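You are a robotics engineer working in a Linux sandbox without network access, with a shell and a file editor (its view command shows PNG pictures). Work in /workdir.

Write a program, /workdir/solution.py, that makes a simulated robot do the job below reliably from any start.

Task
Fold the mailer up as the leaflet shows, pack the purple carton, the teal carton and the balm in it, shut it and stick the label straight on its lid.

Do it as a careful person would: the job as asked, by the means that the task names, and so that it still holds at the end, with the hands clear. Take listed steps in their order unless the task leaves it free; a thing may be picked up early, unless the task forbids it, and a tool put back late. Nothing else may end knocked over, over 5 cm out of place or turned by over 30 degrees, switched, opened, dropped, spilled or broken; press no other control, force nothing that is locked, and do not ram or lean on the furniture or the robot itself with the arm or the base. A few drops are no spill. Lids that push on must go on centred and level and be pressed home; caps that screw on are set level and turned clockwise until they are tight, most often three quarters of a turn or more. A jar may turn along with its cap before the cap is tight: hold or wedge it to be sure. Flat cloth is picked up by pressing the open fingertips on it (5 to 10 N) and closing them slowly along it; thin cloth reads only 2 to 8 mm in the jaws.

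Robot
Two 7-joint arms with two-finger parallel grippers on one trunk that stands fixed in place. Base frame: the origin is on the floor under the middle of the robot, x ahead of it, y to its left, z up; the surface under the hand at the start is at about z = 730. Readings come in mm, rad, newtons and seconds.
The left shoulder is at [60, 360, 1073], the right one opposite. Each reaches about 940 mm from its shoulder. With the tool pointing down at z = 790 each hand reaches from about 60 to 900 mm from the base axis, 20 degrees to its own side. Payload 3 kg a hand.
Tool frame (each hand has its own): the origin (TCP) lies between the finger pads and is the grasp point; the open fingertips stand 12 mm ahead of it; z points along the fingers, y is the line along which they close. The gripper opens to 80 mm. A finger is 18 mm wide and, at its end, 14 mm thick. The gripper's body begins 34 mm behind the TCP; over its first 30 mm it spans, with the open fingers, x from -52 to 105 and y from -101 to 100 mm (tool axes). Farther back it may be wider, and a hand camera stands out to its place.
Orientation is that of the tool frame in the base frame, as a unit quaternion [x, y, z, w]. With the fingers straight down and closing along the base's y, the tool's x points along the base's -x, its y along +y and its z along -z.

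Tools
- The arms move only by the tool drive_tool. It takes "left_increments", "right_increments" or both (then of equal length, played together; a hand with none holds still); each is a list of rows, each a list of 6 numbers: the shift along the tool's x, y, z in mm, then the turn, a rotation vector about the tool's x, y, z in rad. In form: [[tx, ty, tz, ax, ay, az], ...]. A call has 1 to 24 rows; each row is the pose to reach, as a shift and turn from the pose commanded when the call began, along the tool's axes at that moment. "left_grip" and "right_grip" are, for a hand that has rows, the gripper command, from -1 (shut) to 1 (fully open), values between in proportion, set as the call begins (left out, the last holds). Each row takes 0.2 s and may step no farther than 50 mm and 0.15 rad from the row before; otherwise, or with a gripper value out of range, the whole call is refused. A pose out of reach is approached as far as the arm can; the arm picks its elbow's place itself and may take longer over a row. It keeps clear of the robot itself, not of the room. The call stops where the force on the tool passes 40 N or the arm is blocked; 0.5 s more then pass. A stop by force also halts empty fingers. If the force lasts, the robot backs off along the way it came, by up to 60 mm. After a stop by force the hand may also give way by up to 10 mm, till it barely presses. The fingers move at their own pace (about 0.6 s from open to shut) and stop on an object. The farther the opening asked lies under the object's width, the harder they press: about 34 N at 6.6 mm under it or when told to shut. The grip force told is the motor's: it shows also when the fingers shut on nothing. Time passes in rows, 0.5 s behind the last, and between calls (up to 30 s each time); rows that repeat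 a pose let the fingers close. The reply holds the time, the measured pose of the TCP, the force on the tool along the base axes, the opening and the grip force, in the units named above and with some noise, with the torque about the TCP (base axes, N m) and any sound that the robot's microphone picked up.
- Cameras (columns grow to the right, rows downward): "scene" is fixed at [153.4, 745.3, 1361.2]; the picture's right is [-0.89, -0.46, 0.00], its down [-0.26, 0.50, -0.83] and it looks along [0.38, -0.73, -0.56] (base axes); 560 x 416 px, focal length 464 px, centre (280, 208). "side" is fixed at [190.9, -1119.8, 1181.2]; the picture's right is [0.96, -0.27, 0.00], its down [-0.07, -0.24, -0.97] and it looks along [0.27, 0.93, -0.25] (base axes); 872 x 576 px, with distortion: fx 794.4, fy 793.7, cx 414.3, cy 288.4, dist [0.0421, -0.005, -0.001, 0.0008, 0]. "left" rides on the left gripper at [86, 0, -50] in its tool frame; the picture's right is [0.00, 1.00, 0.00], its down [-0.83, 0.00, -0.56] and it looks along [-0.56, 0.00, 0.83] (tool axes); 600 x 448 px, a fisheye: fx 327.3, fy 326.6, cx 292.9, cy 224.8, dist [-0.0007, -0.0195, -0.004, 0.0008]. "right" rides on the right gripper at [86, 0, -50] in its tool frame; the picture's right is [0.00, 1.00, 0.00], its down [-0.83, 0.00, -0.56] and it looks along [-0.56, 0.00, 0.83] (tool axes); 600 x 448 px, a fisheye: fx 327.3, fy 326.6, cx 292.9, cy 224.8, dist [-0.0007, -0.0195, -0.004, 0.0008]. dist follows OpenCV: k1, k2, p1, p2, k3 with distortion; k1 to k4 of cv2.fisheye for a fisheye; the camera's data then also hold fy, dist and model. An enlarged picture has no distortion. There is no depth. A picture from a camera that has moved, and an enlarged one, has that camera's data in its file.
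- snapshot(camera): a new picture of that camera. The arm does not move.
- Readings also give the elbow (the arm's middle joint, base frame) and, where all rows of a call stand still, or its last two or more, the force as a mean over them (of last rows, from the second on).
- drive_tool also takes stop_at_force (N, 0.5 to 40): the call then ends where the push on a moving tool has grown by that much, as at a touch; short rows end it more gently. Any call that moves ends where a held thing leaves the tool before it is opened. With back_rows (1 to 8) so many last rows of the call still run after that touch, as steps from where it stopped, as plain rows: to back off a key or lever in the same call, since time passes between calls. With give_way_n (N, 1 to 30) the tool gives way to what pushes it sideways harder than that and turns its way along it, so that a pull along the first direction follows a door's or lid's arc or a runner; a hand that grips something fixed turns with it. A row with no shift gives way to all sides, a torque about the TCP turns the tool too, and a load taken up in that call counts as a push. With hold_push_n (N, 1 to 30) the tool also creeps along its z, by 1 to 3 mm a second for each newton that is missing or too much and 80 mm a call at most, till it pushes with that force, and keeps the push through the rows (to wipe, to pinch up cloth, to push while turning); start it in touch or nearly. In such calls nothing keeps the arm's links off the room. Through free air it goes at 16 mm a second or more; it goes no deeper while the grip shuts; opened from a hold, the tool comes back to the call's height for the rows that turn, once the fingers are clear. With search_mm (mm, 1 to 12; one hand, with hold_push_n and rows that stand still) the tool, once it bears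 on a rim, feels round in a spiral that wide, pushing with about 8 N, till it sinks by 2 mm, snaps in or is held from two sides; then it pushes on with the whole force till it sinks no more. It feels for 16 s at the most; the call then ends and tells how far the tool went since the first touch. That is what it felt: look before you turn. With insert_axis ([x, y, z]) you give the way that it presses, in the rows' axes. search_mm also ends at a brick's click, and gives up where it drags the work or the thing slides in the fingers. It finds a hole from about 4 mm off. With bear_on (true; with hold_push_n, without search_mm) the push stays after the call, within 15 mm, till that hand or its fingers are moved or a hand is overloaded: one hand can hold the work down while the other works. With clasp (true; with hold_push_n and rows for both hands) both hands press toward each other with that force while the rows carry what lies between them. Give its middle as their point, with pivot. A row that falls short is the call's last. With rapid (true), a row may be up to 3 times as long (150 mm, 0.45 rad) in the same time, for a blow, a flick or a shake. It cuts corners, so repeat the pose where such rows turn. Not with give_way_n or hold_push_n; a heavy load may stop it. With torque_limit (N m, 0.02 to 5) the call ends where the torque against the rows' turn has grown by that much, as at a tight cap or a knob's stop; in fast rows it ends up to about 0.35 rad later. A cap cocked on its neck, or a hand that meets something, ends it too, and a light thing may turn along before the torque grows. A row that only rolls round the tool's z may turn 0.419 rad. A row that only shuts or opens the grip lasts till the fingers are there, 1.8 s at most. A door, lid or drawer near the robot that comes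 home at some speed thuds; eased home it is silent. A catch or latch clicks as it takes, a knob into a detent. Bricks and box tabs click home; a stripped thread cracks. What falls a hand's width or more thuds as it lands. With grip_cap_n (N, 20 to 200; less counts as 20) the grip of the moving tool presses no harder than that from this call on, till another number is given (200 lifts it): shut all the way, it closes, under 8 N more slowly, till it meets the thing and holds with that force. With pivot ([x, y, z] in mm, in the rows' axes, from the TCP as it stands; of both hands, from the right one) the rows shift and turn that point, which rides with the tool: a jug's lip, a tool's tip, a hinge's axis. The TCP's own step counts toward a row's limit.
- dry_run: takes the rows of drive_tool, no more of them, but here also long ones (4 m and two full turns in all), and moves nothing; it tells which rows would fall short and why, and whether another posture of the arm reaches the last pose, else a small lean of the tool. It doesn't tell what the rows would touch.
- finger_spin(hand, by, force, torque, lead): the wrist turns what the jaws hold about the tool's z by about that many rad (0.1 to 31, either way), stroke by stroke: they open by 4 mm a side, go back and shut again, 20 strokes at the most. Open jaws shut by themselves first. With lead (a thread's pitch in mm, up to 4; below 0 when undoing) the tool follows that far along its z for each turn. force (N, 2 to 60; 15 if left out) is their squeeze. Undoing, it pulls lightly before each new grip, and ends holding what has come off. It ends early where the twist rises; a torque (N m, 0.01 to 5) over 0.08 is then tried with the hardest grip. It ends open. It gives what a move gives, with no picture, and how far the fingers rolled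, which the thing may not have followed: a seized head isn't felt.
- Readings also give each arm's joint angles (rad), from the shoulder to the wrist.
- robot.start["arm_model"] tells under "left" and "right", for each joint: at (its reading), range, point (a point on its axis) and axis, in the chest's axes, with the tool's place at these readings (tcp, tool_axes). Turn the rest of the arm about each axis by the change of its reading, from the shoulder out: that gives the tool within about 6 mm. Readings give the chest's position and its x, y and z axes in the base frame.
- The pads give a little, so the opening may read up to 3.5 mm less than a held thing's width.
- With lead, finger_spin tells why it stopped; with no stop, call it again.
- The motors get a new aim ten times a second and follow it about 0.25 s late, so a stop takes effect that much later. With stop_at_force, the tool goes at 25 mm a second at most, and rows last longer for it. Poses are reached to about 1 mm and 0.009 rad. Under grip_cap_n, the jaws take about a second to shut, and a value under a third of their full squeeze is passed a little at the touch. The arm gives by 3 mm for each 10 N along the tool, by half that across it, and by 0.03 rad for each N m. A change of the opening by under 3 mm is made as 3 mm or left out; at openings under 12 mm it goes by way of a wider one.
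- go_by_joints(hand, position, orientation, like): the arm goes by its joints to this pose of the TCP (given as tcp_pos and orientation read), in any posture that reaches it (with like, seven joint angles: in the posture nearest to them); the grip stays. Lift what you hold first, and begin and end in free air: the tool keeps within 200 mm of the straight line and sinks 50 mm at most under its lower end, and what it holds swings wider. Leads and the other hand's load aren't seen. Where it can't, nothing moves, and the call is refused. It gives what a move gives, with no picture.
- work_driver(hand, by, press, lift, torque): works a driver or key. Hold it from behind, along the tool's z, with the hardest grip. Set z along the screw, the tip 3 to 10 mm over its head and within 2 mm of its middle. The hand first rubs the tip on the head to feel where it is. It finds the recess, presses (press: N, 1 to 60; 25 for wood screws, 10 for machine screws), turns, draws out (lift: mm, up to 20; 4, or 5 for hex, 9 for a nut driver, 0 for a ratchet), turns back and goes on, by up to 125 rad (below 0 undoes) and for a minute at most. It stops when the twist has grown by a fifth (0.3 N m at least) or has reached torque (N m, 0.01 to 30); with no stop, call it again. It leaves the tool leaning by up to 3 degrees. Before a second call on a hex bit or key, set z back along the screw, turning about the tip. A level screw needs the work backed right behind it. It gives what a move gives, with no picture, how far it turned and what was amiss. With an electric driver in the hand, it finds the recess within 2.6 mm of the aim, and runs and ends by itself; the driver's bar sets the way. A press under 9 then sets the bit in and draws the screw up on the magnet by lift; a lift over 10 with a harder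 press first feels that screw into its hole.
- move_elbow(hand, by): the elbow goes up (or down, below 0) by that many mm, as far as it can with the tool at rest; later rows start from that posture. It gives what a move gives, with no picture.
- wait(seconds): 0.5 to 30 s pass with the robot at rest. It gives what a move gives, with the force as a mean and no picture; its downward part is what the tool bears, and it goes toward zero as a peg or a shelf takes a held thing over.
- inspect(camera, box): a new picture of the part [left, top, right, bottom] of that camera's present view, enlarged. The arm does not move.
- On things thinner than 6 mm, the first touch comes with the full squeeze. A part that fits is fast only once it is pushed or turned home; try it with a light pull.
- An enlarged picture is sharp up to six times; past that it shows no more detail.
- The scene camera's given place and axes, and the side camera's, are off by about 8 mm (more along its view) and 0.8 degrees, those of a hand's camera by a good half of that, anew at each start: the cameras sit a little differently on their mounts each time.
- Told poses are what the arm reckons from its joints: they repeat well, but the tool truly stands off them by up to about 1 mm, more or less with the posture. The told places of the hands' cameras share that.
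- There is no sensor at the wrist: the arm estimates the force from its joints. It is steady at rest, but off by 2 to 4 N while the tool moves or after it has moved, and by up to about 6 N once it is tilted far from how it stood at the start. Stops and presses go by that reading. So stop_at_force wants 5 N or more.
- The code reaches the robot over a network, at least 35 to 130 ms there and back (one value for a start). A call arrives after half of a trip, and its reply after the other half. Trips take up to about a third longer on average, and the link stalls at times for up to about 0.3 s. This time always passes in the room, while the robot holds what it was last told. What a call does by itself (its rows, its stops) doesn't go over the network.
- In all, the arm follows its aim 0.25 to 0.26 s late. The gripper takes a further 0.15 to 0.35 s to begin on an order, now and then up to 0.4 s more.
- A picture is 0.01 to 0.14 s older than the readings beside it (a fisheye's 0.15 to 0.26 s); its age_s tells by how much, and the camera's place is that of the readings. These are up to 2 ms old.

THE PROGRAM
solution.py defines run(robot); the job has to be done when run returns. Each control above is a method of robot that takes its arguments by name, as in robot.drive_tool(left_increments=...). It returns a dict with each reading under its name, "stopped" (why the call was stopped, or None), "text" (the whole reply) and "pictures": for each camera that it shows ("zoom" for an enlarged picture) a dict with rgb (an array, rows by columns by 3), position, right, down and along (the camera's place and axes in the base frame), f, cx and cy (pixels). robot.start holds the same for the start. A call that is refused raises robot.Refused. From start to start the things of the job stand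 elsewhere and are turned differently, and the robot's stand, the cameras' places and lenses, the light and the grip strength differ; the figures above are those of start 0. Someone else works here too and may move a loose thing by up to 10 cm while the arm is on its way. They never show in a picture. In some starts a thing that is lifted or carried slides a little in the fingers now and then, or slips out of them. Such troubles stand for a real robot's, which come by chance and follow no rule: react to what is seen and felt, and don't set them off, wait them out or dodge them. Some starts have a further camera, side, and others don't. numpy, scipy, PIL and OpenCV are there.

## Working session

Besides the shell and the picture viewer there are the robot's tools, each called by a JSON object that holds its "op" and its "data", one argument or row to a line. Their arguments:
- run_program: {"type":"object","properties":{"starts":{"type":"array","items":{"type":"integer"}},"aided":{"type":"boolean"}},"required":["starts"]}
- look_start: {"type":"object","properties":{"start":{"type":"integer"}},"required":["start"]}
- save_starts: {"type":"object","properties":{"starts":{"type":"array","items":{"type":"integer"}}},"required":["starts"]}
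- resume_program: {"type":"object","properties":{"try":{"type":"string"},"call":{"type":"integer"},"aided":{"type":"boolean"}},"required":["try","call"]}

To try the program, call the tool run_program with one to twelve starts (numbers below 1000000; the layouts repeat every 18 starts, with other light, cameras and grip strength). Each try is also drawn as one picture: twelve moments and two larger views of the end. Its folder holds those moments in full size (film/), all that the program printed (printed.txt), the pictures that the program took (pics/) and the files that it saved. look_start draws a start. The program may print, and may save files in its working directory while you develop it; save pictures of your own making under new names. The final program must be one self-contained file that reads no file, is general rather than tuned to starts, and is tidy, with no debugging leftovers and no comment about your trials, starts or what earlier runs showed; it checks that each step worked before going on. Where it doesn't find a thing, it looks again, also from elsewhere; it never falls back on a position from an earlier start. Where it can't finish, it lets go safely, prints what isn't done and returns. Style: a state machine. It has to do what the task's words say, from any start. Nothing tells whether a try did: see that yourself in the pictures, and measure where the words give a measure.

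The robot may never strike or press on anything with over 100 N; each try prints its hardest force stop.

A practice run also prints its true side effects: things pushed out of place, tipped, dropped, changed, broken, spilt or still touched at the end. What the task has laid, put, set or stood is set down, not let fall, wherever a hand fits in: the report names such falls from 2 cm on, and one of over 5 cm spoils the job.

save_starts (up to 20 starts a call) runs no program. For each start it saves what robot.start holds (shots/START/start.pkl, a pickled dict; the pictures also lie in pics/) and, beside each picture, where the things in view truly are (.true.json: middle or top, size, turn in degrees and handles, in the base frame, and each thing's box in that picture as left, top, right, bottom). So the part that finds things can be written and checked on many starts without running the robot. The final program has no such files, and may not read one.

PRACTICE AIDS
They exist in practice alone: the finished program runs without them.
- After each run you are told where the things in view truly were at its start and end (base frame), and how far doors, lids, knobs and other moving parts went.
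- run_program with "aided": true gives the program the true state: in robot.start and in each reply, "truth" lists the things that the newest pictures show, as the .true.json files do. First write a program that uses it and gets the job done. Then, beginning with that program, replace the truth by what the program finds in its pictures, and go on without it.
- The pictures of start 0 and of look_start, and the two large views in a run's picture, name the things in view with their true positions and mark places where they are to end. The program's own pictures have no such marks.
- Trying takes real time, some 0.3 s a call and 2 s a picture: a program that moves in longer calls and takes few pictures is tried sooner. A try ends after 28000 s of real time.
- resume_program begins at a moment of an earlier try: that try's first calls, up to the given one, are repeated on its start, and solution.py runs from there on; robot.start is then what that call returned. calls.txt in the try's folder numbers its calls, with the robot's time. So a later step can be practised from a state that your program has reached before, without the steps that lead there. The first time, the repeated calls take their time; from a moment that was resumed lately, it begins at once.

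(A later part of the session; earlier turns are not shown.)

```bash
cd /workdir && cat src/a_geometry.py src/b_card.py src/d_room.py
```

```text
"""Folds a cardboard mailer, packs three goods in it, shuts it and labels its lid.

Lengths are in mm and angles in degrees. The mailer's frame lies on the table under the middle
of its base: u points from the front wall to the lid, v to the left and z up.
"""
import math
import re
from collections import Counter

import cv2
import numpy as np
from scipy.spatial.transform import Rotation

# ---------------------------------------------------------------------------------- geometry

TABLE = 730.0
LEFT, RIGHT = 1, -1
HAND = {LEFT: "left", RIGHT: "right"}
TIP = np.array([0.0, 0.0, 12.0])  # middle of the fingertips in the tool frame
FINGER = 13.2  # thickness of a fingertip
inv = np.linalg.inv


def sin(a):
    return math.sin(math.radians(a))


def cos(a):
    return math.cos(math.radians(a))


def wrap(a):
    return (a + 180) % 360 - 180


def heading(a):
    return np.array([cos(a), sin(a)])


def spin(axis, a):
    """Rotation matrix of a degrees about a unit axis."""
    return cv2.Rodrigues(math.radians(a) * np.array(axis, float))[0]


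def frame(place=(0, 0, 0), turn=None):
    pose = np.eye(4)
    pose[:3, 3] = place
    if turn is not None:
        pose[:3, :3] = turn
    return pose


def on_table(x, y, yaw, z=TABLE):
    return frame([x, y, z], spin((0, 0, 1), yaw))


def put(turn, point, place):
    """The pose with this orientation that has its own `point` at `place`."""
    return frame(np.asarray(place, float) - turn @ np.asarray(point, float), turn)


def about(axis, point, a):
    return put(spin(axis, a), point, point)


def up(pose, z):
    return frame([0, 0, z]) @ pose


def drawn_back(pose, distance):
    return pose @ frame([0, 0, -distance])


def downward(yaw, lean_u=0.0, lean_v=0.0):
    """Fingers down; at yaw 0 they close along v. The wrist leans toward +u and +v."""
    return spin((0, 1, 0), lean_u) @ spin((1, 0, 0), -lean_v) @ spin((0, 0, 1), yaw) @ np.diag([-1.0, 1, -1])


def twist(pose):
    """The yaw of a hand, within the range that the wrists can turn through."""
    return (math.degrees(math.atan2(-pose[0, 1], pose[1, 1])) + 135) % 360 - 135


def moved(pose, points):
    return np.asarray(points, float) @ pose[:3, :3].T + pose[:3, 3]


def rotvec(turn):
    return Rotation.from_matrix(turn).as_rotvec()


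def apart(a, b):
    """Distance and angle (rad) between two poses."""
    return np.linalg.norm(a[:3, 3] - b[:3, 3]), np.linalg.norm(rotvec(a[:3, :3].T @ b[:3, :3]))


def between(a, b, t):
    turn = cv2.Rodrigues(rotvec(a[:3, :3].T @ b[:3, :3]) * t)[0]
    return frame(a[:3, 3] + (b[:3, 3] - a[:3, 3]) * t, a[:3, :3] @ turn)


def rectangle(u0, u1, v0, v1):
    return [(u0, v0), (u1, v0), (u1, v1), (u0, v1)]


def along_outline(polygon, step):
    """Points along a polygon's sides, and the outward normal at each."""
    polygon = np.array(polygon, float)
    if cv2.contourArea(polygon.astype(np.float32), oriented=True) < 0:
        polygon = polygon[::-1]
    points, normals = [], []
    for a, b in zip(polygon, np.roll(polygon, -1, 0)):
        length = np.linalg.norm(b - a)
        n = max(1, round(length / step))
        points += [a + (b - a) * (i + 0.5) / n for i in range(n)]
        normals += [np.array([b[1] - a[1], a[0] - b[0]]) / length] * n
    return np.array(points), np.array(normals)


def inside_outline(polygon, step, margin=0.0):
    """A grid of points that lie at least `margin` inside a polygon."""
    polygon = np.array(polygon, np.float32)
    low, high = polygon.min(0), polygon.max(0)
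    axes = [np.linspace(a, b, 2 * max(1, round((b - a) / step)) + 1)[1::2] for a, b in zip(low, high)]
    return np.array([(u, v) for u in axes[0] for v in axes[1]
                     if cv2.pointPolygonTest(polygon, (float(u), float(v)), True) >= margin]).reshape(-1, 2)


def at_height(points, z):
    return np.column_stack([points, np.full(len(points), float(z))])


# ------------------------------------------------------------------------- the mailer's model

CARD = 3.0  # thickness of the board
HALF_DEPTH, HALF_WIDTH = 61.5, 98.4  # the base's hinges
EAR_HINGE, WING_HINGE, LID_HINGE, TUCK_HINGE = 95.0, 87.0, 124.0, 244.0
FRONT, BACK = -1, 1
WALL = {FRONT: "front", BACK: "back"}


class Panel:
    """A stiff piece of the blank, drawn flat, with the crease that joins it to its parent."""

    def __init__(self, parent, hinge, axis, outline):
        self.parent, self.outline = parent, outline
        self.hinge, self.axis = np.array([*hinge, CARD / 2]), np.array([*axis, 0.0])
        self.rim, self.outward = along_outline(outline, 7)
        self.face = inside_outline(outline, 16, 3)


def cut_panels():
    notch = [(-124, 11), (-116.5, 7.5), (-113.5, 0), (-116.5, -7.5), (-124, -11)]
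    tuck_side = [(244, 82.5), (278, 82), (287, 80), (294, 74.5), (298.5, 67.5), (300.5, 59)]
    ear = [(64, 95), (122, 95), (119.5, 126.5), (106.5, 151.3), (67.5, 151.3), (64, 148)]
    wing = [(126, 87), (131, 101), (142, 115), (158, 129), (177.5, 140), (219, 140), (236.5, 87)]
    inner = [(59, 168), (56.5, 227.5), (42.5, 227.5), (41.5, 230), (22.5, 230), (21.5, 227.5)]
    panels = {
        "base": Panel(None, (0, 0), (0, 0), rectangle(-HALF_DEPTH, HALF_DEPTH, -HALF_WIDTH, HALF_WIDTH)),
        "front": Panel("base", (-HALF_DEPTH, 0), (0, 1), rectangle(-124, -HALF_DEPTH, -95, 95) + notch),
        "back": Panel("base", (HALF_DEPTH, 0), (0, -1), rectangle(HALF_DEPTH, LID_HINGE, -95, 95)),
        "lid": Panel("back", (LID_HINGE, 0), (0, -1), rectangle(LID_HINGE, TUCK_HINGE, -87, 87)),
        "tuck": Panel("lid", (TUCK_HINGE, 0), (0, -1), tuck_side + [(u, -v) for u, v in tuck_side[::-1]]),
    }
    for s in (LEFT, RIGHT):
        def flap(parent, hinge, outline):
            return Panel(parent, (0, s * hinge), (s, 0), [(u, s * v) for u, v in outline])

        for end in (FRONT, BACK):
            panels["ear", s, end] = flap(WALL[end], EAR_HINGE, [(end * u, v) for u, v in ear])
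        panels["wing", s] = flap("lid", WING_HINGE, wing)
        panels["outer", s] = flap("base", HALF_WIDTH, rectangle(-63, 63, HALF_WIDTH, 161))
        panels["top", s] = flap(("outer", s), 161, rectangle(-60, 60, 161, 168))
        panels["inner", s] = flap(("top", s), 168, inner + [(-u, v) for u, v in inner[::-1]])
    return panels


PANELS = cut_panels()


def lineage(name):
    """A panel and those it hangs on, without the base."""
    return [] if name == "base" else [name] + lineage(PANELS[name].parent)


class Mailer:
    """Where the mailer lies and how far each crease is folded."""

    def __init__(self, x, y, yaw, angles=None):
        self.place = np.array([x, y, yaw], float)
        self.angles = {name: 0.0 for name in PANELS if name != "base"} | (angles or {})

    def copy(self, place=None, angles=None):
        return Mailer(*(self.place if place is None else place), self.angles | (angles or {}))

    @property
    def pose(self):
        return on_table(*self.place)

    def frames(self):
        frames = {"base": self.pose}
        for name, panel in PANELS.items():
            if panel.parent:
                frames[name] = frames[panel.parent] @ about(panel.axis, panel.hinge, self.angles[name])
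        return frames

    def surface(self):
        frames = self.frames()
        return np.vstack([moved(frames[name], at_height(p.face, CARD / 2)) for name, p in PANELS.items()])

    def rims(self):
        frames = self.frames()
        return np.vstack([moved(frames[name], at_height(p.rim, CARD / 2)) for name, p in PANELS.items()])


# ---------------------------------------------------------------------------- finding work space

SHELF = 185.0  # what overhangs the table must end before the robot's own shelf
BLANK = [panel.outline for panel in PANELS.values()]

# For each part of the job: the table that it needs, what the hands sweep at a low height, and
# where the arms reach it best.
SPACE = {
    "front": (BLANK, [rectangle(-130, 190, -170, 190)], (470, 135)),
    "lid": (BLANK, [rectangle(95, 300, -190, 190), rectangle(180, 220, -268, 268)], (470, 125)),
    "sides": ([rectangle(-63, 63, -232, 232), rectangle(-63, 252, -92, 92)],
              [rectangle(-105, 105, -248, 248), rectangle(100, 190, -180, 180)], (478, 125)),
    "shutting": ([rectangle(-65, 240, -100, 100), rectangle(240, 290, 0, 80)],
                 [rectangle(-195, 240, -130, 100), rectangle(60, 235, -230, -100)], (460, 115)),
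}


def grown(mask, cells):
    change = cv2.dilate if cells > 0 else cv2.erode
    return change(mask.astype(np.uint8), np.ones((2 * abs(cells) + 1,) * 2, np.uint8))


def opened(mask, cells):
    return cv2.morphologyEx(mask.astype(np.uint8), cv2.MORPH_OPEN, np.ones((cells, cells), np.uint8))


class Room:
    """A map of what stands around the mailer."""

    def __init__(self, edge, label):
        self.edge, self.label = edge, label
        self.plan = Plan(60, 1100, -450, 750, 5)
        self.mat, self.lain, self.pink = np.zeros((3, *self.plan.shape), bool)
        self.cloth = self.things = self.tall_things = None

    def under(self, mailer):
        frames = mailer.frames()
        return self.plan.paint([moved(frames[name], at_height(panel.outline, 0)) for name, panel in PANELS.items()])

    def update(self, views, mailer):
        """Free is where the mat has been seen, where the mailer has lain, and before the table's edge."""
        plan, x = self.plan, self.plan.points[..., 0]
        green, seen = plan.tally(views, TABLE, lambda view: view.chroma < GREEN)
        pink, _ = plan.tally(views, TABLE, lambda view: view.chroma > 2 * PINK)
        self.mat |= green >= np.clip(seen - 1, 1, 2)
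        self.lain |= grown(self.under(mailer), 1) > 0
        self.pink |= pink > 0.6 * seen
        taken = opened(~self.mat & ~self.lain & (x > self.edge + 25), 4)
        self.cloth = np.zeros(plan.shape, np.uint8)
        for contour in cv2.findContours(opened(taken * self.pink, 5), cv2.RETR_EXTERNAL, cv2.CHAIN_APPROX_SIMPLE)[0]:
            if cv2.contourArea(contour) * plan.cell ** 2 > 100 ** 2:
                cv2.fillConvexPoly(self.cloth, cv2.convexHull(contour), 1)
        feeder = plan.paint([moved(on_table(*self.label), at_height(FEEDER, 0))])
        self.things = self.nearness(taken | self.cloth | feeder | (x < SHELF))
        self.tall_things = self.nearness(feeder | grown(self.cloth, -4))

    def gap(self, mask):
        return cv2.distanceTransform(1 - mask, cv2.DIST_L2, 5) * self.plan.cell

    def distance(self, point):
        return np.linalg.norm(self.plan.points - point[:2], axis=2)

    def nearness(self, taken):
        return np.exp(-self.gap(taken) / 8) + np.minimum(self.gap(1 - taken), 50) / 5

    def crowding(self, shape, yaw):
        """For each place of a shape, how much it comes near or into other things."""
        return self.plan.sweep(self.things, self.plan.stamp(shape, yaw), outside=10)

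    def cheapest(self, cost, yaw):
        return np.array([*self.plan.points[np.unravel_index(cost.argmin(), cost.shape)], yaw])

    def best_place(self, part, x_range=(0, np.inf)):
        """A place, square to the robot, with room for a part of the job and near to where the arms work best."""
        table, hands, wish = SPACE[part]
        x, y = np.moveaxis(self.plan.points, 2, 0)
        cost = self.crowding(table, 0) + self.plan.sweep(self.tall_things, self.plan.stamp(hands, 0))
        cost += ((x - wish[0]) / 8) ** 2 + ((y - wish[1]) / 22) ** 2
        cost[(x < x_range[0]) | (x > x_range[1])] = np.inf
        return self.cheapest(cost, 0.0)

    def way_out(self, blank):
        """If a cloth reaches the blank: where it does, and a place for the blank that is clear of it."""
        touching, yaw = (self.cloth > 0) & (self.gap(self.under(blank)) < 14), blank.place[2]
        if not touching.any():
            return None
        covered = self.plan.sweep(self.nearness(grown(touching, 14)), self.plan.stamp(BLANK, yaw))
        cost = self.crowding(BLANK, yaw) + 0.3 * covered + 0.3 * self.distance(blank.place)
        cost[self.plan.points[..., 0] < self.edge + 100] = np.inf
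        return self.plan.points[touching].mean(0), self.cheapest(cost, yaw)

    def route(self, start, goal):
        """Places that take the flat blank to a goal: first into the clear, then turning bit by bit."""
        turn = wrap(goal[2] - start[2])
        steps = math.ceil(abs(turn) / 9)
        places = [np.array([*start[:2], goal[2] - turn])]
        for k in range(steps if steps > 1 else 0):
            yaw = goal[2] - turn * (1 - k / steps)
            here = places[-1]
            swung = here[:2] + 50 * (heading(here[2]) - heading(yaw))
            cost = self.crowding(BLANK, yaw) + 0.5 * self.distance(swung) + 0.3 * self.distance(goal)
            places.append(self.cheapest(cost, yaw))
        return places + [goal]
```

```bash
cd /workdir && cat src/e_arms.py src/f_poses.py
```

```text
# ------------------------------------------------------------------------------------- moving

STIFFNESS = 2.2  # N for each mm that an arm gives
SHOULDER = {s: np.array([60.0, 360.0 * s]) for s in HAND}
ROLLS = (0.25, 0.6, -0.3)  # rolls of the upper arm (rad), the best for keeping the wrists apart first


class Trouble(Exception):
    """A step did not go as planned."""


class Arms:
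    """Drives the hands through poses given in the base frame."""

    def __init__(self, robot):
        self.robot, self.last = robot, robot.start
        self.aim = {s: self.pose(s) for s in HAND}
        self.aimed_width = dict.fromkeys(HAND, 80)
        self.carrying, self.usual_roll = set(), ROLLS[0]

    def pose(self, s):
        turn = Rotation.from_quat(self.last[HAND[s] + "_orientation"]).as_matrix()
        return frame(self.last[HAND[s] + "_tcp_pos"], turn)

    def width(self, s):
        return self.last[HAND[s] + "_gripper_width"]

    def force(self, s):
        return np.array(self.last[HAND[s] + "_ft_force"])

    def call(self, tool, **arguments):
        try:
            self.last = getattr(self.robot, tool)(**arguments)
        except self.robot.Refused as refusal:
            raise Trouble(f"{tool} was refused: {refusal}") from None

    def wait(self, seconds):
        self.call("wait", seconds=seconds)

    def rest(self):
        """Lets the hands come to rest in free air, and takes up any offset from their aims."""
        self.wait(0.5)
        for s in HAND:
            distance, angle = apart(self.aim[s], self.pose(s))
            if distance > 1.8 or angle > 0.015:
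                self.aim[s] = self.pose(s)

    def rows(self, paths, step, turn):
        """Cuts the hands' paths into equally many short steps."""
        paths = {s: [path] if isinstance(path, np.ndarray) else list(path) for s, path in paths.items()}
        rows, previous = [], {s: self.aim[s] for s in paths}
        for k in range(max(map(len, paths.values()))):
            goal = {s: path[min(k, len(path) - 1)] for s, path in paths.items()}
            gaps = [apart(previous[s], goal[s]) for s in paths]
            n = max(1, *(math.ceil(max(distance / step, angle / turn)) for distance, angle in gaps))
            rows += [{s: between(previous[s], goal[s], i / n) for s in paths} for i in range(1, n + 1)]
            previous = goal
        return rows

    def drive(self, rows, widths, options):
        arguments = dict(options)
        for s in rows[0]:
            changes = [inv(self.aim[s]) @ row[s] for row in rows]
            arguments[HAND[s] + "_increments"] = [[*map(float, c[:3, 3]), *map(float, rotvec(c[:3, :3]))] for c in changes]
            if widths.get(s) is not None and s not in self.carrying:
                self.aimed_width[s] = widths[s]
                arguments[HAND[s] + "_grip"] = float(np.clip(widths[s] / 40 - 1, -1, 1))
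        self.call("drive_tool", **arguments)
        self.aim.update(rows[-1])

    def move(self, paths, width=None, step=40, turn=0.14, retries=2, **options):
        """Runs one pose or a list of poses for each hand named. An overload is tried again slowly."""
        widths = width if isinstance(width, dict) else dict.fromkeys(paths, width)
        rows = self.rows(paths, step, turn)
        while rows:
            before, batch = dict(self.aim), rows[:24]
            self.drive(batch, widths, options)
            text = self.last["text"]
            if "out of reach" in text:
                self.aim.update({s: self.pose(s) for s in paths if apart(self.aim[s], self.pose(s))[0] > 12})
                raise Trouble("a pose is out of reach")
            if not self.last["stopped"]:
                rows = rows[24:]
                continue
            overload = "force on the tool passed" in text
            if "left the tool" in text:
                self.carrying.clear()
            self.aim.update({s: self.pose(s) for s in (HAND if overload else paths)})
            if "hold_push_n" in options or "stop_at_force" in options:
                return
            row = re.search(r"row (\d+)", text)
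            if not overload or not retries or not row:
                raise Trouble(f"the arm was stopped: {self.last['stopped']}")
            retries -= 1
            for s in HAND:
                if s not in paths and apart(before[s], self.aim[s])[0] > 2:
                    self.move({s: before[s]}, step=4, retries=0)
            done = int(row.group(1))
            self.move(batch[done - 1], widths, step=3, turn=0.05, retries=0, **options)
            rows = rows[done:]

    def go(self, s, path, width=None, **options):
        self.move({s: path}, width, **options)

    def both(self, path_of, width=None, **options):
        self.move({s: path_of(s) for s in HAND}, width, **options)

    def grip(self, s, width, **options):
        self.go(s, self.aim[s], width, **options)

    def press(self, s, touch, depth):
        """Presses the fingertips down, from the pose at which they just touch."""
        inward = SHOULDER[s] - touch[:2, 3]
        self.go(s, up(touch, 6))
        self.go(s, [touch, frame([*(0.3 * depth * inward / np.linalg.norm(inward)), -depth]) @ touch], step=3)

    def let_go(self, s, width=30, rise=45):
        self.grip(s, width)
        clear = drawn_back(self.aim[s], 35)
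        self.go(s, [clear, up(clear, rise)])

    def over(self, s, pose, height=TABLE + 200):
        """A path to a pose that keeps above the work on its way."""
        start, end = (up(p, max(0, height - p[2, 3])) for p in (self.aim[s], pose))
        middle = between(start, end, 0.5)
        if abs(twist(start) - twist(end)) > 140:
            middle[:3, :3] = downward((twist(start) + twist(end)) / 2)
        return [start, middle, end, pose]

    def swing(self, s, pose, roll=None):
        """Goes to a pose by the joints, with the elbow up and the upper arm at a roll (rad)."""
        roll = self.usual_roll if roll is None else roll
        bearing = -s * math.atan2(*(pose[:2, 3] - SHOULDER[s])[::-1])
        goal = {"hand": HAND[s], "position": [*map(float, pose[:3, 3])],
                "orientation": [*map(float, Rotation.from_matrix(pose[:3, :3]).as_quat())],
                "like": [bearing - roll, 0, roll, 2.3, 0, 0.9, bearing + s * math.radians(twist(pose))]}
        try:
            self.call("go_by_joints", **goal)
        except Trouble:
            self.go(s, self.over(s, pose))
            self.call("go_by_joints", **goal)
        self.aim[s] = pose if apart(pose, self.pose(s))[0] < 5 else self.pose(s)

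    def roll(self, s):
        return self.last[HAND[s] + "_joint angles"][2]

    def twisted(self, s, limit):
        """Whether the upper arm has crept away from its usual roll."""
        return abs(self.roll(s) - self.usual_roll) > limit


# ---------------------------------------------------------------- poses in the mailer's frame

LID_AXIS = np.array([63.0, 64.0])  # (u, z) of the lid's crease once the box stands
LID_TOP = 64.0
GRASP_DEPTH = 11.0  # how far the fingertips reach down the sides of the goods
LABEL_BERTH = (0.0, -19.0)


def wall_frame(end, angle):
    """Carries what is planned on an upright front or back wall to that wall at an angle."""
    return about((0, end, 0), (end * HALF_DEPTH, 0, CARD / 2), 90 - angle)


def front_pinch(s, v, angle, lean=0.0, z=36.0):
    return wall_frame(FRONT, angle) @ put(downward(-90 * s, 0, s * lean), TIP, [-HALF_DEPTH, v, z])


def lid_frame(back, slope):
    """Carries the flat lid to where it is with the back wall at an angle and itself at a slope."""
    return about((0, -1, 0), (HALF_DEPTH, 0, CARD / 2), back) @ about((0, -1, 0), (LID_HINGE, 0, CARD / 2), slope - back)


def side_point(outer, fold, distance):
    """(|v|, z) on the outside of the inner side wall, with the double crease folded by `fold`."""
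    return ((HALF_WIDTH, CARD / 2) + 62.6 * heading(outer) + 7 * heading(outer + fold / 2)
            + distance * heading(outer + fold) + CARD / 2 * heading(outer + fold - 90))


def lid_way(opening):
    """(u, z) direction of the lid, opened by this angle."""
    return np.array([-cos(opening), sin(opening)])


def on_lid(opening, back_from_tuck):
    """(u, z) on the outside of the lid."""
    return LID_AXIS + (120 - back_from_tuck) * lid_way(opening) + CARD / 2 * lid_way(opening + 90)


def on_tuck(opening, fold, distance, outside=CARD / 2):
    """(u, z) on the tuck flap."""
    return LID_AXIS + 120 * lid_way(opening) + distance * lid_way(opening - fold) + outside * lid_way(opening - fold + 90)


def lid_finger(point, v, offset, lean=0.0):
    """The left hand, closing along u, with the tip of a finger `offset` from its middle at (u, z)."""
    return put(downward(-90, lean), [0, offset, 12], [point[0], v, point[1]])


def lowest_corner(turn):
    """The point of the shut fingertips that touches a level surface first."""
    corners = np.array([(x, y, 12) for x in (-9, 9) for y in (-FINGER, FINGER)])
    heights = corners @ turn[2]
    return corners[heights < heights.min() + 0.1].mean(0)


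def sweep_of(crease, low, high, step=10):
    return [{crease: float(angle)} for angle in np.arange(low, high + 1, step)]


def back_shapes():
    """What the back wall and the lid may look like: the lid is level or droops."""
    return [{"back": a, "lid": -droop - a} for a in range(0, 91, 9) for droop in (0, 10, 18) if 4 * droop <= a]


def side_shapes(s):
    """What a side wall may look like: flat, leaning, half rolled or locked."""
    shapes = [(outer, 0, 0) for outer in range(0, 81, 10)]
    shapes += [(outer, fold / 2, fold / 2) for outer in (50, 65, 80) for fold in (30, 60, 90, 120)] + [(90, 85, 95)]
    return [dict(zip((("outer", s), ("top", s), ("inner", s)), shape)) for shape in shapes]
```

```bash
cd /workdir && sed -n 318,452p src/g_job.py
```

```text
            self.require(least() >= 6, "a wing does not rise")
            box = self.mailer.pose
        self.hover({s: up(push(s, 0, length + 6), 60) for s in HAND}, 0)
        arms.both(lambda s: up(push(s, 0, length + 6), 8))
        arms.both(lambda s: push(s, 0, length + 6), step=4)
        self.expect({("wing", s): 96 for s in HAND}, *(sweep_of(("wing", s), 0, 120, 12) for s in HAND))
        arms.both(lambda s: [push(s, a, length - bite) for a, bite in ((5, 1), (15, 2), (30, 2), (45, 1), (60, 0), (75, 0))]
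                  + [push(s, a, 42, 0) for a in (90, 100, 110, 120, 130, 140, 150, 158, 162, 165, 167, 169)], step=8)
        arms.wait(2)
        arms.both(lambda s: [push(s, a, 42, 0) for a in (160, 140, 120, 100, 80)] + [up(push(s, 80, 42, 0), 40)], step=16)
        self.observe()
        self.require(least() > 80, "a wing does not stand")
        return ("fold_back",)

    def fold_back(self):
        """Breaks the creases of the back wall first, takes a new grip and then overbends them."""
        if self.angle("back") < 6:
            self.carry_lid(25, (8, 16, 24, 32, 40, 50, 60, 70), 2, (45, 20))
        if self.angle("back") < 58:
            self.carry_lid(-27, (16, 24, 32, 40, 50, 65, 80, 100, 115, 128, 140, 150), 7, (130, 110, 90))
        self.require(self.angle("back") >= 58, "the back wall does not stand")
        return ("make_room", "sides", "fold_ears", RIGHT)

    def carry_lid(self, hold_at, forth, seconds, back):
        """One hand holds the base down; the other carries the level lid over it by a wing, and back."""
        arms, box = self.arms, self.mailer.pose
        start, slope = self.angle("back"), self.angle("back") + self.angle("lid")
        hold = box @ put(downward(0, -6), [9, 0, 12], [hold_at, -42, CARD])

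        def wing(wall, lid_slope=0.0):
            return box @ lid_frame(wall, lid_slope) @ put(downward(0, 24), TIP, [LID_HINGE + 52, WING_HINGE, 19])

        self.hover({LEFT: up(wing(start, slope), 80), RIGHT: up(hold, 100)}, {LEFT: 40, RIGHT: 80})
        arms.move({LEFT: wing(start, slope), RIGHT: up(hold, 10)}, step=15)
        self.pinch(LEFT)
        arms.press(RIGHT, hold, 9)
        self.expect({"back": 0.8 * back[-1], "lid": -back[-1], ("wing", LEFT): 90}, back_shapes())
        arms.go(LEFT, [wing(a) for a in forth if a > start], step=5)
        arms.wait(seconds)
        arms.go(LEFT, [wing(a) for a in back], step=10)
        arms.let_go(LEFT)
        arms.go(RIGHT, up(hold, 110))
        self.observe()

    def fold_ears(self, s):
        """One hand holds the far side flap down while the other twists both ears of a side in."""
        def standing_out():
            return [end for end in (FRONT, BACK) if self.angle("ear", s, end) < 72]

        if standing_out():
            arms = self.arms
            hold = self.mailer.pose @ put(downward(90 * s, 0, s * 15), [-9, 0, 12], [0, -s * 195, CARD])
            self.hover({-s: up(hold, 90)}, 80)
            arms.go(-s, up(hold, 12))
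            arms.press(-s, hold, 8)
            for end in standing_out():
                self.twist_ear(s, end)
            arms.go(-s, up(hold, 110))
            self.observe()
            self.require(not standing_out(), "an ear still stands out")
        return ("fold_ears", LEFT) if s == RIGHT else ("crease_side", RIGHT)

    def twist_ear(self, s, end):
        arms, box, wall, now = self.arms, self.mailer.pose, self.angle(WALL[end]), self.angle("ear", s, end)
        yaw, lean, least = {(LEFT, BACK): (-90, 12, -15), (RIGHT, BACK): (90, 12, -15),
                            (LEFT, FRONT): (90, 0, 14), (RIGHT, FRONT): (90, 0, -4)}[s, end]
        start = max(now, least)

        def ear(turn, wall_angle=87.0):
            swing = about((0, 0, s * end), (end * HALF_DEPTH, s * EAR_HINGE, 0), turn)
            return box @ wall_frame(end, wall_angle) @ swing @ put(
                downward(yaw, 0, s * lean), TIP, [end * HALF_DEPTH, s * (EAR_HINGE + 34), 40])

        arms.go(s, arms.over(s, up(ear(start, wall + 3), 75), TABLE + 150), 60)
        arms.go(s, ear(start, wall + 3), step=15)
        self.pinch(s)
        self.expect({("ear", s, end): 81}, sweep_of(("ear", s, end), -9, 90, 15))
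        arms.go(s, [ear(a) for a in np.linspace(start, 140, 9)], turn=0.13)
        arms.wait(5)
        arms.go(s, [ear(a) for a in np.linspace(140, 84, 4)])
        arms.let_go(s, 24)

    def crease_side(self, s):
        """Rolls the box over a side's crease by its front wall, so that the side flap stays lifted."""
        if self.angle("outer", s) < 22:
            arms, box = self.arms, self.mailer.pose
            pinch = front_pinch(LEFT, -s * 45, self.angle("front") + 1, z=17)

            def rolled(a):
                return box @ up(about((-s, 0, 0), (0, s * HALF_WIDTH, CARD / 2), a) @ pinch, -2 * min(1, a / 20))

            self.stand_by(RIGHT)
            if s == LEFT:
                arms.swing(LEFT, self.lookout(LEFT), roll=-1.3)
            self.hover({LEFT: up(rolled(0), 90)}, 40)
            arms.go(LEFT, up(rolled(0), 12), step=20)
            arms.go(LEFT, rolled(0), step=6)
            self.pinch(LEFT)
            self.expect({("outer", s): 39}, sweep_of(("outer", s), 0, 60))
            arms.go(LEFT, [rolled(a) for a in range(8, 81, 8)], step=14)
            arms.wait(6)
            arms.go(LEFT, [rolled(a) for a in range(72, -1, -8)], step=22)
            arms.let_go(LEFT, rise=65)
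            self.observe()
            self.require(self.angle("outer", s) >= 22, "a side flap stays flat")
        return ("crease_side", LEFT) if s == RIGHT else ("make_room", "sides", "roll_side", RIGHT)

    def roll_side(self, s):
        """Stands a side wall up, rolls its inner half over the ears and presses its tabs home."""
        if self.angle("outer", s) < 22:
            return ("crease_side", s)
        if not self.locked(s):
            arms, box, helper = self.arms, self.mailer.pose, -s
            back, slope = self.angle("back"), self.angle("back") + self.angle("lid")

            def finger(outer, fold, distance, gap, lean, with_back):
                v, z = side_point(outer, fold, distance)
                return box @ put(downward(0, 0, s * lean), [0, -s * (gap / 2 + FINGER * with_back), 12], [0, s * v, z])

            def wing(a):
                return box @ lid_frame(a, slope + a - back) @ put(downward(0, 22), TIP, [LID_HINGE + 54, helper * WING_HINGE, 22])

            hold = box @ front_pinch(helper, helper * 66, 89, 8, 38)
            start = finger(min(30, self.angle("outer", s) - 6), 0, 64, 0, 0, 1)
            self.hover({helper: up(hold, 70), s: up(start, 80)}, {helper: 44, s: 0}, grip_cap_n=200)
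            arms.move({helper: hold, s: start}, step=15)
            self.pinch(helper)
            arms.go(helper, up(hold, -2))
            self.expect(side_shapes(s)[-1] | {"back": 88, "front": 88, ("ear", s, FRONT): 90, ("ear", s, BACK): 90}, side_shapes(s))
            arms.go(s, [finger(*p, 1) for p in ((39, 0, 50, 0, 0), (55, 2, 50, 0, 4), (70, 6, 51, 0, 8), (85, 12, 52, 0, 12))], step=8)
            arms.go(s, [finger(87, fold, 52, 64, 15, 1) for fold in (30, 45, 60)], 64, step=6)
            if back < 83:
                arms.let_go(helper, rise=75)
                arms.go(helper, up(wing(back), 70), 40)
                arms.go(helper, wing(back), step=15)
```

```bash
cd /workdir && cat src/c_vision.py
```

```text
# ------------------------------------------------------------------------------------- seeing

PINK, GREEN = 0.05, -0.05  # limits of (R - G) / (R + G) for the board and for the mat
TRAY = 6.0  # thickness of the tray that the goods stand on
LABEL, LABEL_HEIGHT = (90.0, 60.0), 75.0
FEEDER = rectangle(-50, 100, -62, 62)  # in the label's frame, whose x runs from the free end inward


def hand_boxes(width):
    """Boxes (x0, x1, y0, y1, z0, z1) in the tool frame that make up a hand."""
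    boxes = [(-21, 21, -98, 98, -46, -34), (-31, 31, -102, 102, -100, -46)]
    for s in (1, -1):
        for half, thick, z0, z1 in ((9, FINGER, -5.5, 12), (10.5, 18, -14, -5.5), (10.5, 25, -34, -14)):
            boxes.append((-half, half, *sorted((s * width / 2, s * (width / 2 + thick))), z0, z1))
    return boxes


def box_edges(box, n=6):
    corners = np.array([(x, y, z) for x in box[:2] for y in box[2:4] for z in box[4:]], float)
    return np.vstack([np.linspace(corners[i], corners[i | bit], n)
                      for i in range(8) for bit in (1, 2, 4) if not i & bit])


def read(image, pixels, outside=0):
    """Bilinear samples of an image at an array of (column, row) pairs."""
    flat = pixels.reshape(-1, 2).astype(np.float32)
    rows = max(1, -(-len(flat) // 4096))
    grid = np.resize(flat, (rows, -(-len(flat) // rows) or 1, 2))
    values = cv2.remap(image, grid, None, cv2.INTER_LINEAR, borderValue=outside)
    return values.reshape(-1, *image.shape[2:])[:len(flat)].reshape(pixels.shape[:-1] + image.shape[2:])


class View:
    """One picture of a hand's fisheye camera. `mounts` holds each camera's offset on its hand."""

    def __init__(self, picture, side, hands, mounts):
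        self.side, self.mounts = side, mounts
        self.told = frame(picture["position"], np.column_stack([picture[k] for k in ("right", "down", "along")]))
        self.scale = np.array([picture["f"], picture.get("fy", picture["f"])])
        self.centre, self.lens = np.array([picture["cx"], picture["cy"]]), np.array(picture["dist"], float)
        self.rgb = cv2.GaussianBlur(np.asarray(picture["rgb"], np.float32), (0, 0), 0.6)
        red, green = self.rgb[..., 0], self.rgb[..., 1]
        self.redness = red - green
        self.chroma = self.redness / (red + green + 20)
        self.clear = self.unhidden(hands)
        mat = self.rgb[(self.chroma < GREEN) & (self.clear > 0)]
        self.tone = np.log((self.rgb + 5) / (np.median(mat if len(mat) > 500 else self.rgb[self.clear > 0], 0) + 5))

    @property
    def camera(self):
        offset = self.mounts[self.side]
        return self.told @ frame(offset[:3], cv2.Rodrigues(np.radians(offset[3:]))[0])

    def project(self, points):
        local = moved(inv(self.camera), points)
        radius = np.hypot(local[..., 0], local[..., 1]) + 1e-9
        angle = np.minimum(np.arctan2(radius, local[..., 2]), 1.45)
        bent = angle * np.polyval([*self.lens[::-1], 1], angle ** 2)
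        return local[..., :2] * (bent / radius)[..., None] * self.scale + self.centre

    def unhidden(self, hands):
        """1 where the picture shows the room, 0 on the hands and outside the lens's circle."""
        rows, columns = np.indices(self.chroma.shape)
        clear = (np.hypot(columns - self.centre[0], rows - self.centre[1]) < self.scale[0] * 0.98).astype(np.uint8)
        for side, (pose, width) in hands.items():
            boxes = hand_boxes(width) + [(-52, 105, -22, 22, -85, -42), (-50, 50, -50, 50, -290, -100)] * (side != self.side)
            for box in boxes:
                points = moved(pose, box_edges(box))
                points = points[moved(inv(self.camera), points)[:, 2] > 15]
                if len(points) > 2:
                    cv2.fillConvexPoly(clear, cv2.convexHull(self.project(points).astype(np.int32)), 0)
        return cv2.erode(clear, np.ones((13, 13), np.uint8), borderValue=0).astype(np.float32)

    def sees(self, pixels):
        return read(self.clear, pixels) > 0.99

    def silhouette(self, mailer):
        mask = np.zeros(self.chroma.shape, np.uint8)
        for name, pose in mailer.frames().items():
            corners = np.array(PANELS[name].outline, float)
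            ring = np.linspace(corners, np.roll(corners, -1, 0), 8, endpoint=False, axis=1).reshape(-1, 2)
            for z in (0, CARD):
                cv2.fillPoly(mask, [np.round(self.project(moved(pose, at_height(ring, z))) * 8).astype(np.int32)], 1, shift=3)
        return mask.astype(np.float32)

    def gradient(self, points, normals):
        """How many pixels each point's image moves along its normal for a mm along x, y and z."""
        here = self.project(points)
        return np.stack([((self.project(points + 0.1 * axis) - here) * normals).sum(1) / 0.1 for axis in np.eye(3)], 1)

    def image_normals(self, points, outward, tangents):
        pixels = self.project(points)
        along = self.project(points + tangents) - pixels
        normals = along[:, ::-1] * (1, -1) / (np.linalg.norm(along, axis=1, keepdims=True) + 1e-9)
        return pixels, normals * np.sign(((self.project(points + outward) - pixels) * normals).sum(1))[:, None]


def steepest_fall(image, pixels, normals, reach, allowed=None):
    """Offset along each normal at which an image falls most steeply, and that fall per pixel."""
    steps = np.arange(-reach - 1, reach + 1.25, 0.5)
    profile = read(image, pixels[:, None] + steps[:, None] * normals[:, None])
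    fall = profile[:, :-2] - profile[:, 2:]
    inner = fall[:, 1:-1]
    peaks = (inner >= fall[:, :-2]) & (inner >= fall[:, 2:])
    steps = steps[2:-2]
    if allowed:
        peaks &= allowed(pixels[:, None] + steps[:, None] * normals[:, None], normals[:, None])
    best = (inner * peaks * (1 - 0.3 * np.abs(steps) / reach)).argmax(1)
    rows = np.arange(len(best))
    a, b, c = (fall[rows, best + k] for k in range(3))
    return steps[best] + np.clip(0.25 * (a - c) / np.minimum(a - 2 * b + c, -1e-6), -0.25, 0.25), b * peaks[rows, best]


def open_rim(view, mailer):
    """The points of the mailer's rim that stand against the room: panels, places, image normals."""
    eye, frames = view.camera[:3, 3], mailer.frames()
    names, points, outward, tangents = [], [], [], []
    for name, panel in PANELS.items():
        pose = frames[name]
        near_face = CARD if (eye - pose[:3, 3]) @ pose[:3, 2] > CARD / 2 else 0.0
        names += [name] * len(panel.rim)
        points.append(moved(pose, at_height(panel.rim, near_face)))
        outward.append(panel.outward @ pose[:3, :2].T)
        tangents.append(np.cross(outward[-1], pose[:3, 2]))
    points = np.vstack(points)
    pixels, normals = view.image_normals(points, np.vstack(outward), np.vstack(tangents))
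    mask = view.silhouette(mailer)
    outside = np.maximum(read(mask, pixels + 4 * normals), read(mask, pixels + 7 * normals))
    index = np.flatnonzero(view.sees(pixels) & (read(mask, pixels - 3 * normals) > 0.9) & (outside < 0.1))
    return [names[i] for i in index], points[index], normals[index]


def rim_matches(view, mailer, reach):
    """The open rim, how far from each point the picture has the board's edge, and whether it has one."""
    names, points, normals = open_rim(view, mailer)

    def board_against_room(at, normal):
        inner, outer = read(view.chroma, at - 3 * normal), read(view.chroma, at + 4 * normal)
        return (inner > PINK) & (outer < np.minimum(PINK, inner - 0.08)) & view.sees(at)

    offset, fall = steepest_fall(view.redness, view.project(points), normals, reach, board_against_room)
    return names, points, normals, offset, fall > 2


class Fit:
    """The mailer fitted to the outlines in some views.

    `slack` gives, for each crease that is fitted too, how far off its guess may be. With
    `calibrate` the cameras' places on their hands are fitted along with it.
    """

    def __init__(self, views, guess, slack=None, calibrate=False, reaches=(14, 10, 7, 5, 3, 3, 2)):
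        self.mailer, self.views, slack = guess.copy(), views, slack or {}
        creases, sides = list(slack), [LEFT, RIGHT] * calibrate
        spread = np.array([15, 15, 6, *slack.values()] + [4, 4, 4, 0.5, 0.5, 0.5] * len(sides), float)
        drift = np.concatenate([np.zeros(3 + len(creases)), *(views[0].mounts[s] for s in sides)])
        for reach in reaches:
            rows, offsets = self.linearise(reach, creases, sides)
            change = np.zeros(len(spread))
            for scale in (reach, reach / 2, reach / 3, reach / 4):
                weights = 0.3 / (1 + ((offsets - rows @ change) / max(scale, 0.7)) ** 2) ** 2 / max(1, reach / 3) ** 2
                normal = rows.T @ (rows * weights[:, None]) + np.diag(spread ** -2)
                change = np.linalg.solve(normal, rows.T @ (weights * offsets) - drift / spread ** 2)
            drift += change
            self.mailer.place += change[:3]
            for name, delta in zip(creases, change[3:]):
                self.mailer.angles[name] += delta
            for s, delta in zip(sides, change[3 + len(creases):].reshape(-1, 6)):
                views[0].mounts[s] += delta
        deviation = np.sqrt(np.diag(inv(normal)))
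        self.doubt = max(deviation[0], deviation[1], 2 * deviation[2])
        self.crease_doubt = dict(zip(creases, deviation[3:]))
        self.count()

    def linearise(self, reach, creases, sides):
        frames, rows, offsets = self.mailer.frames(), [], []
        for view in self.views:
            names, points, normals, offset, found = rim_matches(view, self.mailer, reach)
            pull = view.gradient(points, normals)

            def turning(axis, centre):
                return np.radians((np.cross(axis, points - centre) * pull).sum(1))

            columns = [pull[:, 0], pull[:, 1], turning((0, 0, 1), frames["base"][:3, 3])]
            for crease in creases:
                carried = {name for name in PANELS if crease in lineage(name)}
                pose, panel = frames[crease], PANELS[crease]
                columns.append(turning(pose[:3, :3] @ panel.axis, moved(pose, panel.hinge)) * [n in carried for n in names])
            camera = view.camera
            for s in sides:
                own = float(s == view.side)
                columns += [-own * pull @ axis for axis in camera[:3, :3].T]
                columns += [-own * turning(axis, camera[:3, 3]) for axis in camera[:3, :3].T]
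            rows.append(np.column_stack(columns)[found])
            offsets.append(offset[found])
        return np.vstack(rows), np.concatenate(offsets)

    def count(self):
        """For each panel, how many rim points should show and how many do."""
        self.expected, self.matched = dict.fromkeys(PANELS, 0), dict.fromkeys(PANELS, 0)
        for view in self.views:
            names, _, _, _, found = rim_matches(view, self.mailer, 2)
            for name, hit in zip(names, found):
                self.expected[name] += 1
                self.matched[name] += int(hit)
        self.share = sum(self.matched.values()) / max(1, sum(self.expected.values()))


def best_folds(views, mailer, choices):
    """Takes from each list of possible crease angles the one whose shape covers the pink best."""
    pinks = [np.where(view.chroma > PINK, 1, -1) * view.clear for view in views]

    def cover(angles):
        surprise = sum(abs(angle - mailer.angles[name]) for name, angle in angles.items())
        shape = mailer.copy(angles=angles)
        return sum((view.silhouette(shape) * pink).sum() for view, pink in zip(views, pinks)) - 2 * surprise

    for choice in choices:
        mailer = mailer.copy(angles=max(choice, key=cover))
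    return mailer


def search_mailer(views, mailer, span=132, turn=40):
    """A rough new place for a mailer that has been moved."""
    shifts = np.array([(x, y, 0) for x in range(-span, span + 1, 11) for y in range(-span, span + 1, 11)])
    best = (-np.inf,)
    for yaw in range(-turn, turn + 1, 5):
        turned, scores = mailer.copy(mailer.place + (0, 0, yaw)), 0
        for view in views:
            _, points, normals = open_rim(view, turned)
            pull = view.gradient(points, normals)[::2]
            outward = 9 * pull / np.linalg.norm(pull, axis=1, keepdims=True)
            pink = np.where(view.chroma > PINK, 1, -1).astype(np.float32) * view.clear
            inner, outer = (read(pink, view.project(points[::2] + k * outward + shifts[:, None])) for k in (-1, 1))
            scores = scores + (inner - outer).sum(1) / max(1, len(pull))
        best = max(best, (scores.max(), *(turned.place + shifts[scores.argmax()])))
    return mailer.copy(best[1:])


class Plan:
    """A grid over the table; rows run along x and columns along y."""

    def __init__(self, x0, x1, y0, y1, cell):
        self.origin, self.cell = np.array([x0, y0], float), cell
        self.points = np.stack(np.meshgrid(np.arange(x0, x1, cell), np.arange(y0, y1, cell), indexing="ij"), -1)
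        self.shape = self.points.shape[:2]

    def index(self, points):
        return (np.asarray(points)[..., :2] - self.origin) / self.cell

    def level(self, z):
        return np.dstack([self.points, np.full(self.shape, z)])

    def paint(self, polygons):
        mask = np.zeros(self.shape, np.uint8)
        for polygon in polygons:
            cv2.fillPoly(mask, [np.round(self.index(polygon)[:, ::-1] * 8).astype(np.int32)], 1, shift=3)
        return mask

    def tally(self, views, z, feature):
        """The sum of a feature over the views that see each cell at height z, and their number."""
        total, seen = np.zeros(self.shape, np.float32), np.zeros(self.shape, np.float32)
        for view in views:
            pixels = view.project(self.level(z))
            visible = view.sees(pixels)
            total += read(feature(view).astype(np.float32), pixels) * visible
            seen += visible
        return total, seen

    def from_above(self, views, z, feature):
        total, seen = self.tally(views, z, feature)
        return total / np.maximum(seen, 1)

    def stamp(self, polygons, yaw):
        """Polygons turned by yaw, as a kernel with their origin in its middle."""
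        reach = self.cell * (max(np.linalg.norm(p, axis=1).max() for p in polygons) // self.cell + 2)
        around = Plan(-reach, reach + 1, -reach, reach + 1, self.cell)
        return around.paint([np.array(p) @ spin((0, 0, 1), yaw)[:2, :2].T for p in polygons]).astype(np.float32)

    def sweep(self, image, kernel, outside=0):
        """The sum of an image under a kernel, for the kernel's middle on each cell."""
        return cv2.filter2D(image - outside, -1, kernel, borderType=cv2.BORDER_CONSTANT) + outside * kernel.sum()

    def best_place(self, image, parts, score, yaws):
        """Score and (x, y, yaw) of the best place for a pattern; `score` gets each part's mean."""
        best = (-np.inf,)
        for yaw in yaws:
            kernels = [self.stamp(part, yaw) for part in parts]
            scores = score(*(self.sweep(image, k / k.sum()) for k in kernels))
            cell = np.unravel_index(scores.argmax(), self.shape)
            best = max(best, (scores[cell], *self.points[cell], yaw))
        return best[0], np.array(best[1:], float)


def find_blank(views):
    """A rough place of the flat blank, by sliding its shape over the pink seen from above."""
    plan = Plan(100, 1000, -400, 750, 5)
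    pink = plan.from_above(views, TABLE + CARD, lambda view: np.where(view.chroma > PINK, 1, -1))
    shape = [panel.outline for panel in PANELS.values()]
    wider = [np.array(p) + 20 * heading(a) for p in shape for a in range(0, 360, 45)]
    _, place = plan.best_place(pink, [shape, wider], lambda card, both: card - 0.66 * both, range(-180, 180, 4))
    return Mailer(*place)


def fit_rectangle(views, guess, size, z, reach=6, turns=np.arange(-6, 6.5, 1.0)):
    """Fits a level rectangle to colour edges. Gives (x, y, yaw) and the mean step at its sides."""
    place, cell = np.array(guess, float), 0.5
    shifts = np.arange(-reach, reach + cell, cell)
    best = (-1.0, place)
    for yaw in place[2] + turns:
        pose, total, shift = on_table(*place[:2], yaw, z), 0.0, np.zeros(3)
        for axis in (0, 1):
            run = np.linspace(-0.4, 0.4, 25) * size[1 - axis]
            steps, seen = np.zeros(len(shifts)), 0
            for sign in (1, -1):
                points = np.zeros((2, len(shifts), len(run), 3))
                points[..., axis] = (sign * size[axis] / 2 + shifts + [[-1.2], [1.2]])[..., None]
                points[..., 1 - axis] = run
                for view in views:
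                    pixels = view.project(moved(pose, points))
                    if view.sees(pixels).mean() > 0.9:
                        before, after = read(view.tone, pixels).mean(2)
                        steps += np.sqrt(np.linalg.norm(before - after, axis=1))
                        seen += 1
            shift[axis] = shifts[steps.argmax()]
            total += steps.max() / max(seen, 1) * size[1 - axis] / sum(size)
        if total > best[0]:
            best = (total, np.array([*moved(pose, shift)[:2], yaw]))
    return best[1], best[0] ** 2


class Good:
    """One of the things to pack: its size, its place across the box and its colour's likeness."""

    def __init__(self, name, size, berth, likeness):
        self.name, self.size, self.berth, self.likeness = name, size, berth, likeness
        self.place, self.lifted = None, False

    def hue(self, view):
        red, green, blue = np.moveaxis(view.tone, 2, 0)
        return np.clip(self.likeness(red - green, blue - green), 0, 1)

    def colour(self, view):
        return self.hue(view) * np.clip((view.tone.max(2) + 0.1) / 0.5, 0, 1)

    def outlines(self):
        half = np.array(self.size[:2]) / 2
        return [[rectangle(-u, u, -v, v)] for u, v in (half, half + 12)]

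    def find(self, views, plan, mailer):
        """Looks for its top within a plan, beside the mailer; tells whether it is there."""
        top = TABLE + TRAY + self.size[2]
        colour = plan.from_above(views, top, self.colour)
        colour *= 1 - plan.paint([moved(mailer.pose, at_height(rectangle(-70, 70, -100, 100), 0))])
        self.score, place = plan.best_place(colour, self.outlines(), np.subtract, range(-90, 90, 6))
        if self.score < 0.17:
            return False
        around = place[:2] + along_outline(self.outlines()[1][0], 5)[0] @ spin((0, 0, 1), place[2])[:2, :2].T
        if np.mean(read(views[-1].chroma, views[-1].project(at_height(around, TABLE))) < GREEN) > 0.6:
            top -= TRAY
        for reach in (7, 3):
            place, _ = fit_rectangle(views, place, self.size[:2], top, reach)
        self.place, self.top = place, top
        return True

    def lies_in(self, views, mailer):
        """Whether its colour shows within the box."""
        spots = inside_outline(rectangle(-55, 55, -85, 85), 2)
        spots = moved(mailer.pose, at_height(spots, CARD + self.size[2]))
        self.score = max(read(self.hue(view), view.project(spots)).sum() * 4 for view in views) / np.prod(self.size[:2])
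        return self.score > 0.35


def make_goods():
    """The goods in packing order. Colours are logs of red / green and blue / green, against the mat's."""
    return [
        Good("purple carton", (74, 27, 27), -43, lambda r, b: np.minimum(r - 0.15, 1.5 * b - 0.5 * r - 0.05) / 0.25),
        Good("teal carton", (74, 27, 27), 0, lambda r, b: np.minimum.reduce(
            [(0.2 - r) / 0.12, (b - 0.02) / 0.04, (0.3 - b) / 0.1])),
        Good("balm", (70, 26, 22), 43, lambda r, b: np.minimum((r - 0.1) / 0.15, (-b - 0.5 * r - 0.02) / 0.35)),
    ]


def find_label(views, plan):
    """(x, y, yaw) of the white label on its dark feeder, or None."""
    z = TABLE + LABEL_HEIGHT
    light = plan.from_above(views, z, lambda view: np.clip(view.tone[..., 1] - 0.1, -0.6, 0.7))
    parts = [[rectangle(-42, 42, -27, 27)], [rectangle(-5, 45, 34, 54)], [rectangle(-5, 45, -54, -34)],
             [rectangle(49, 90, -50, 50)]]
    for _ in range(4):
        _, rough = plan.best_place(light, parts, lambda paper, *dark: paper - np.maximum.reduce(dark),
                                   range(-180, 180, 6))
        place, contrast = fit_rectangle(views, rough, LABEL, z, 9, np.arange(-10, 10.5))
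        if contrast > 0.35:
            return fit_rectangle(views, place, LABEL, z, 3, np.arange(-2, 2.1, 0.25))[0]
        light[np.linalg.norm(plan.points - rough[:2], axis=2) < 50] = 0
    return None


def find_table_edge(views):
    """x of the table's front edge: the fall from light to dark just before the mat begins."""
    plan = Plan(160, 700, -100, 450, 2)
    green, _ = plan.tally(views, TABLE, lambda view: (view.chroma < GREEN) & (view.tone.mean(2) > -0.7))
    solid = cv2.erode((green > 1.5).astype(np.uint8), np.ones((9, 9), np.uint8), borderValue=0)
    columns = np.flatnonzero(solid.any(0))
    if len(columns) < 30:
        return None
    mat = np.percentile(plan.points[solid.argmax(0)[columns], 0, 0], 20) - 8
    points = np.array([(mat - 16, y, TABLE) for y in range(-100, 450, 10)])
    edges = []
    for view in views:
        if view.camera[0, 3] > mat:
            pixels, normals = view.image_normals(points, np.array([-1, 0, 0]), np.array([0, 1, 0]))
            offset, fall = steepest_fall(view.rgb.mean(2), pixels, normals, 10)
            found = (fall > 8) & view.sees(pixels) & (np.abs(read(view.chroma, pixels)) < 0.12)
            edges += list((points[:, 0] + offset / view.gradient(points, normals)[:, 0])[found])
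    return float(np.median(edges)) if len(edges) > 8 else None
```

```bash
cd /workdir && cat dev/build.py; ls dev; cat dev/harness.py 2>/dev/null | head -150; ls runs 2>/dev/null | tail -20; ls
```

```text
"build.py final | [stop=state] [resume=TRY:N] [state=...] [extra=file]"
import sys,glob
a=dict(x.split('=',1) for x in sys.argv[1:] if '=' in x); F=sorted(glob.glob('/workdir/src/*.py')); parts=[open(f).read() for f in F]; src=''.join(parts)
if 'final' not in sys.argv:
    j0=sum(p.count('\n') for p in parts[:-1]); tup=lambda k:eval('('+a[k]+',)') if k in a else None
    res='/workdir/runs/%s/state_%s.pkl'%tuple(a['resume'].split(':')) if 'resume' in a else None
    src+=f"\nJOB0,JOB1={j0},{src.count(chr(10))}\nSTOP={tup('stop')!r}\nSTATE={tup('state')!r}\nRESUME={res!r}\n"+open('/workdir/dev/tail.py').read()
    if 'extra' in a: src+=open(a['extra']).read()
open('/workdir/solution.py','w').write(src); compile(src,'s','exec')
arm.py
base.py
build.py
cam.py
clear.py
ed.py
fake.py
feas.py
l.sh
last.sh
last_exp.py
log.sh
m.sh
mk.sh
mont.py
off.py
places.py
post.py
seq.py
shots.py
sim.py
steps.py
stopsearch.py
t.py
tail.py
tops.py
077_start0
077_start14
077_start4
077_start6
078_start0
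078_start14
078_start4
078_start6
079_start0
079_start1
079_start11
079_start3
080_start10
080_start11
080_start4
080_start9
081_start10
082_start10
083_start11
083_start4
bak
data
dev
pics
runs
shots
solution.py
src
start0
v
```

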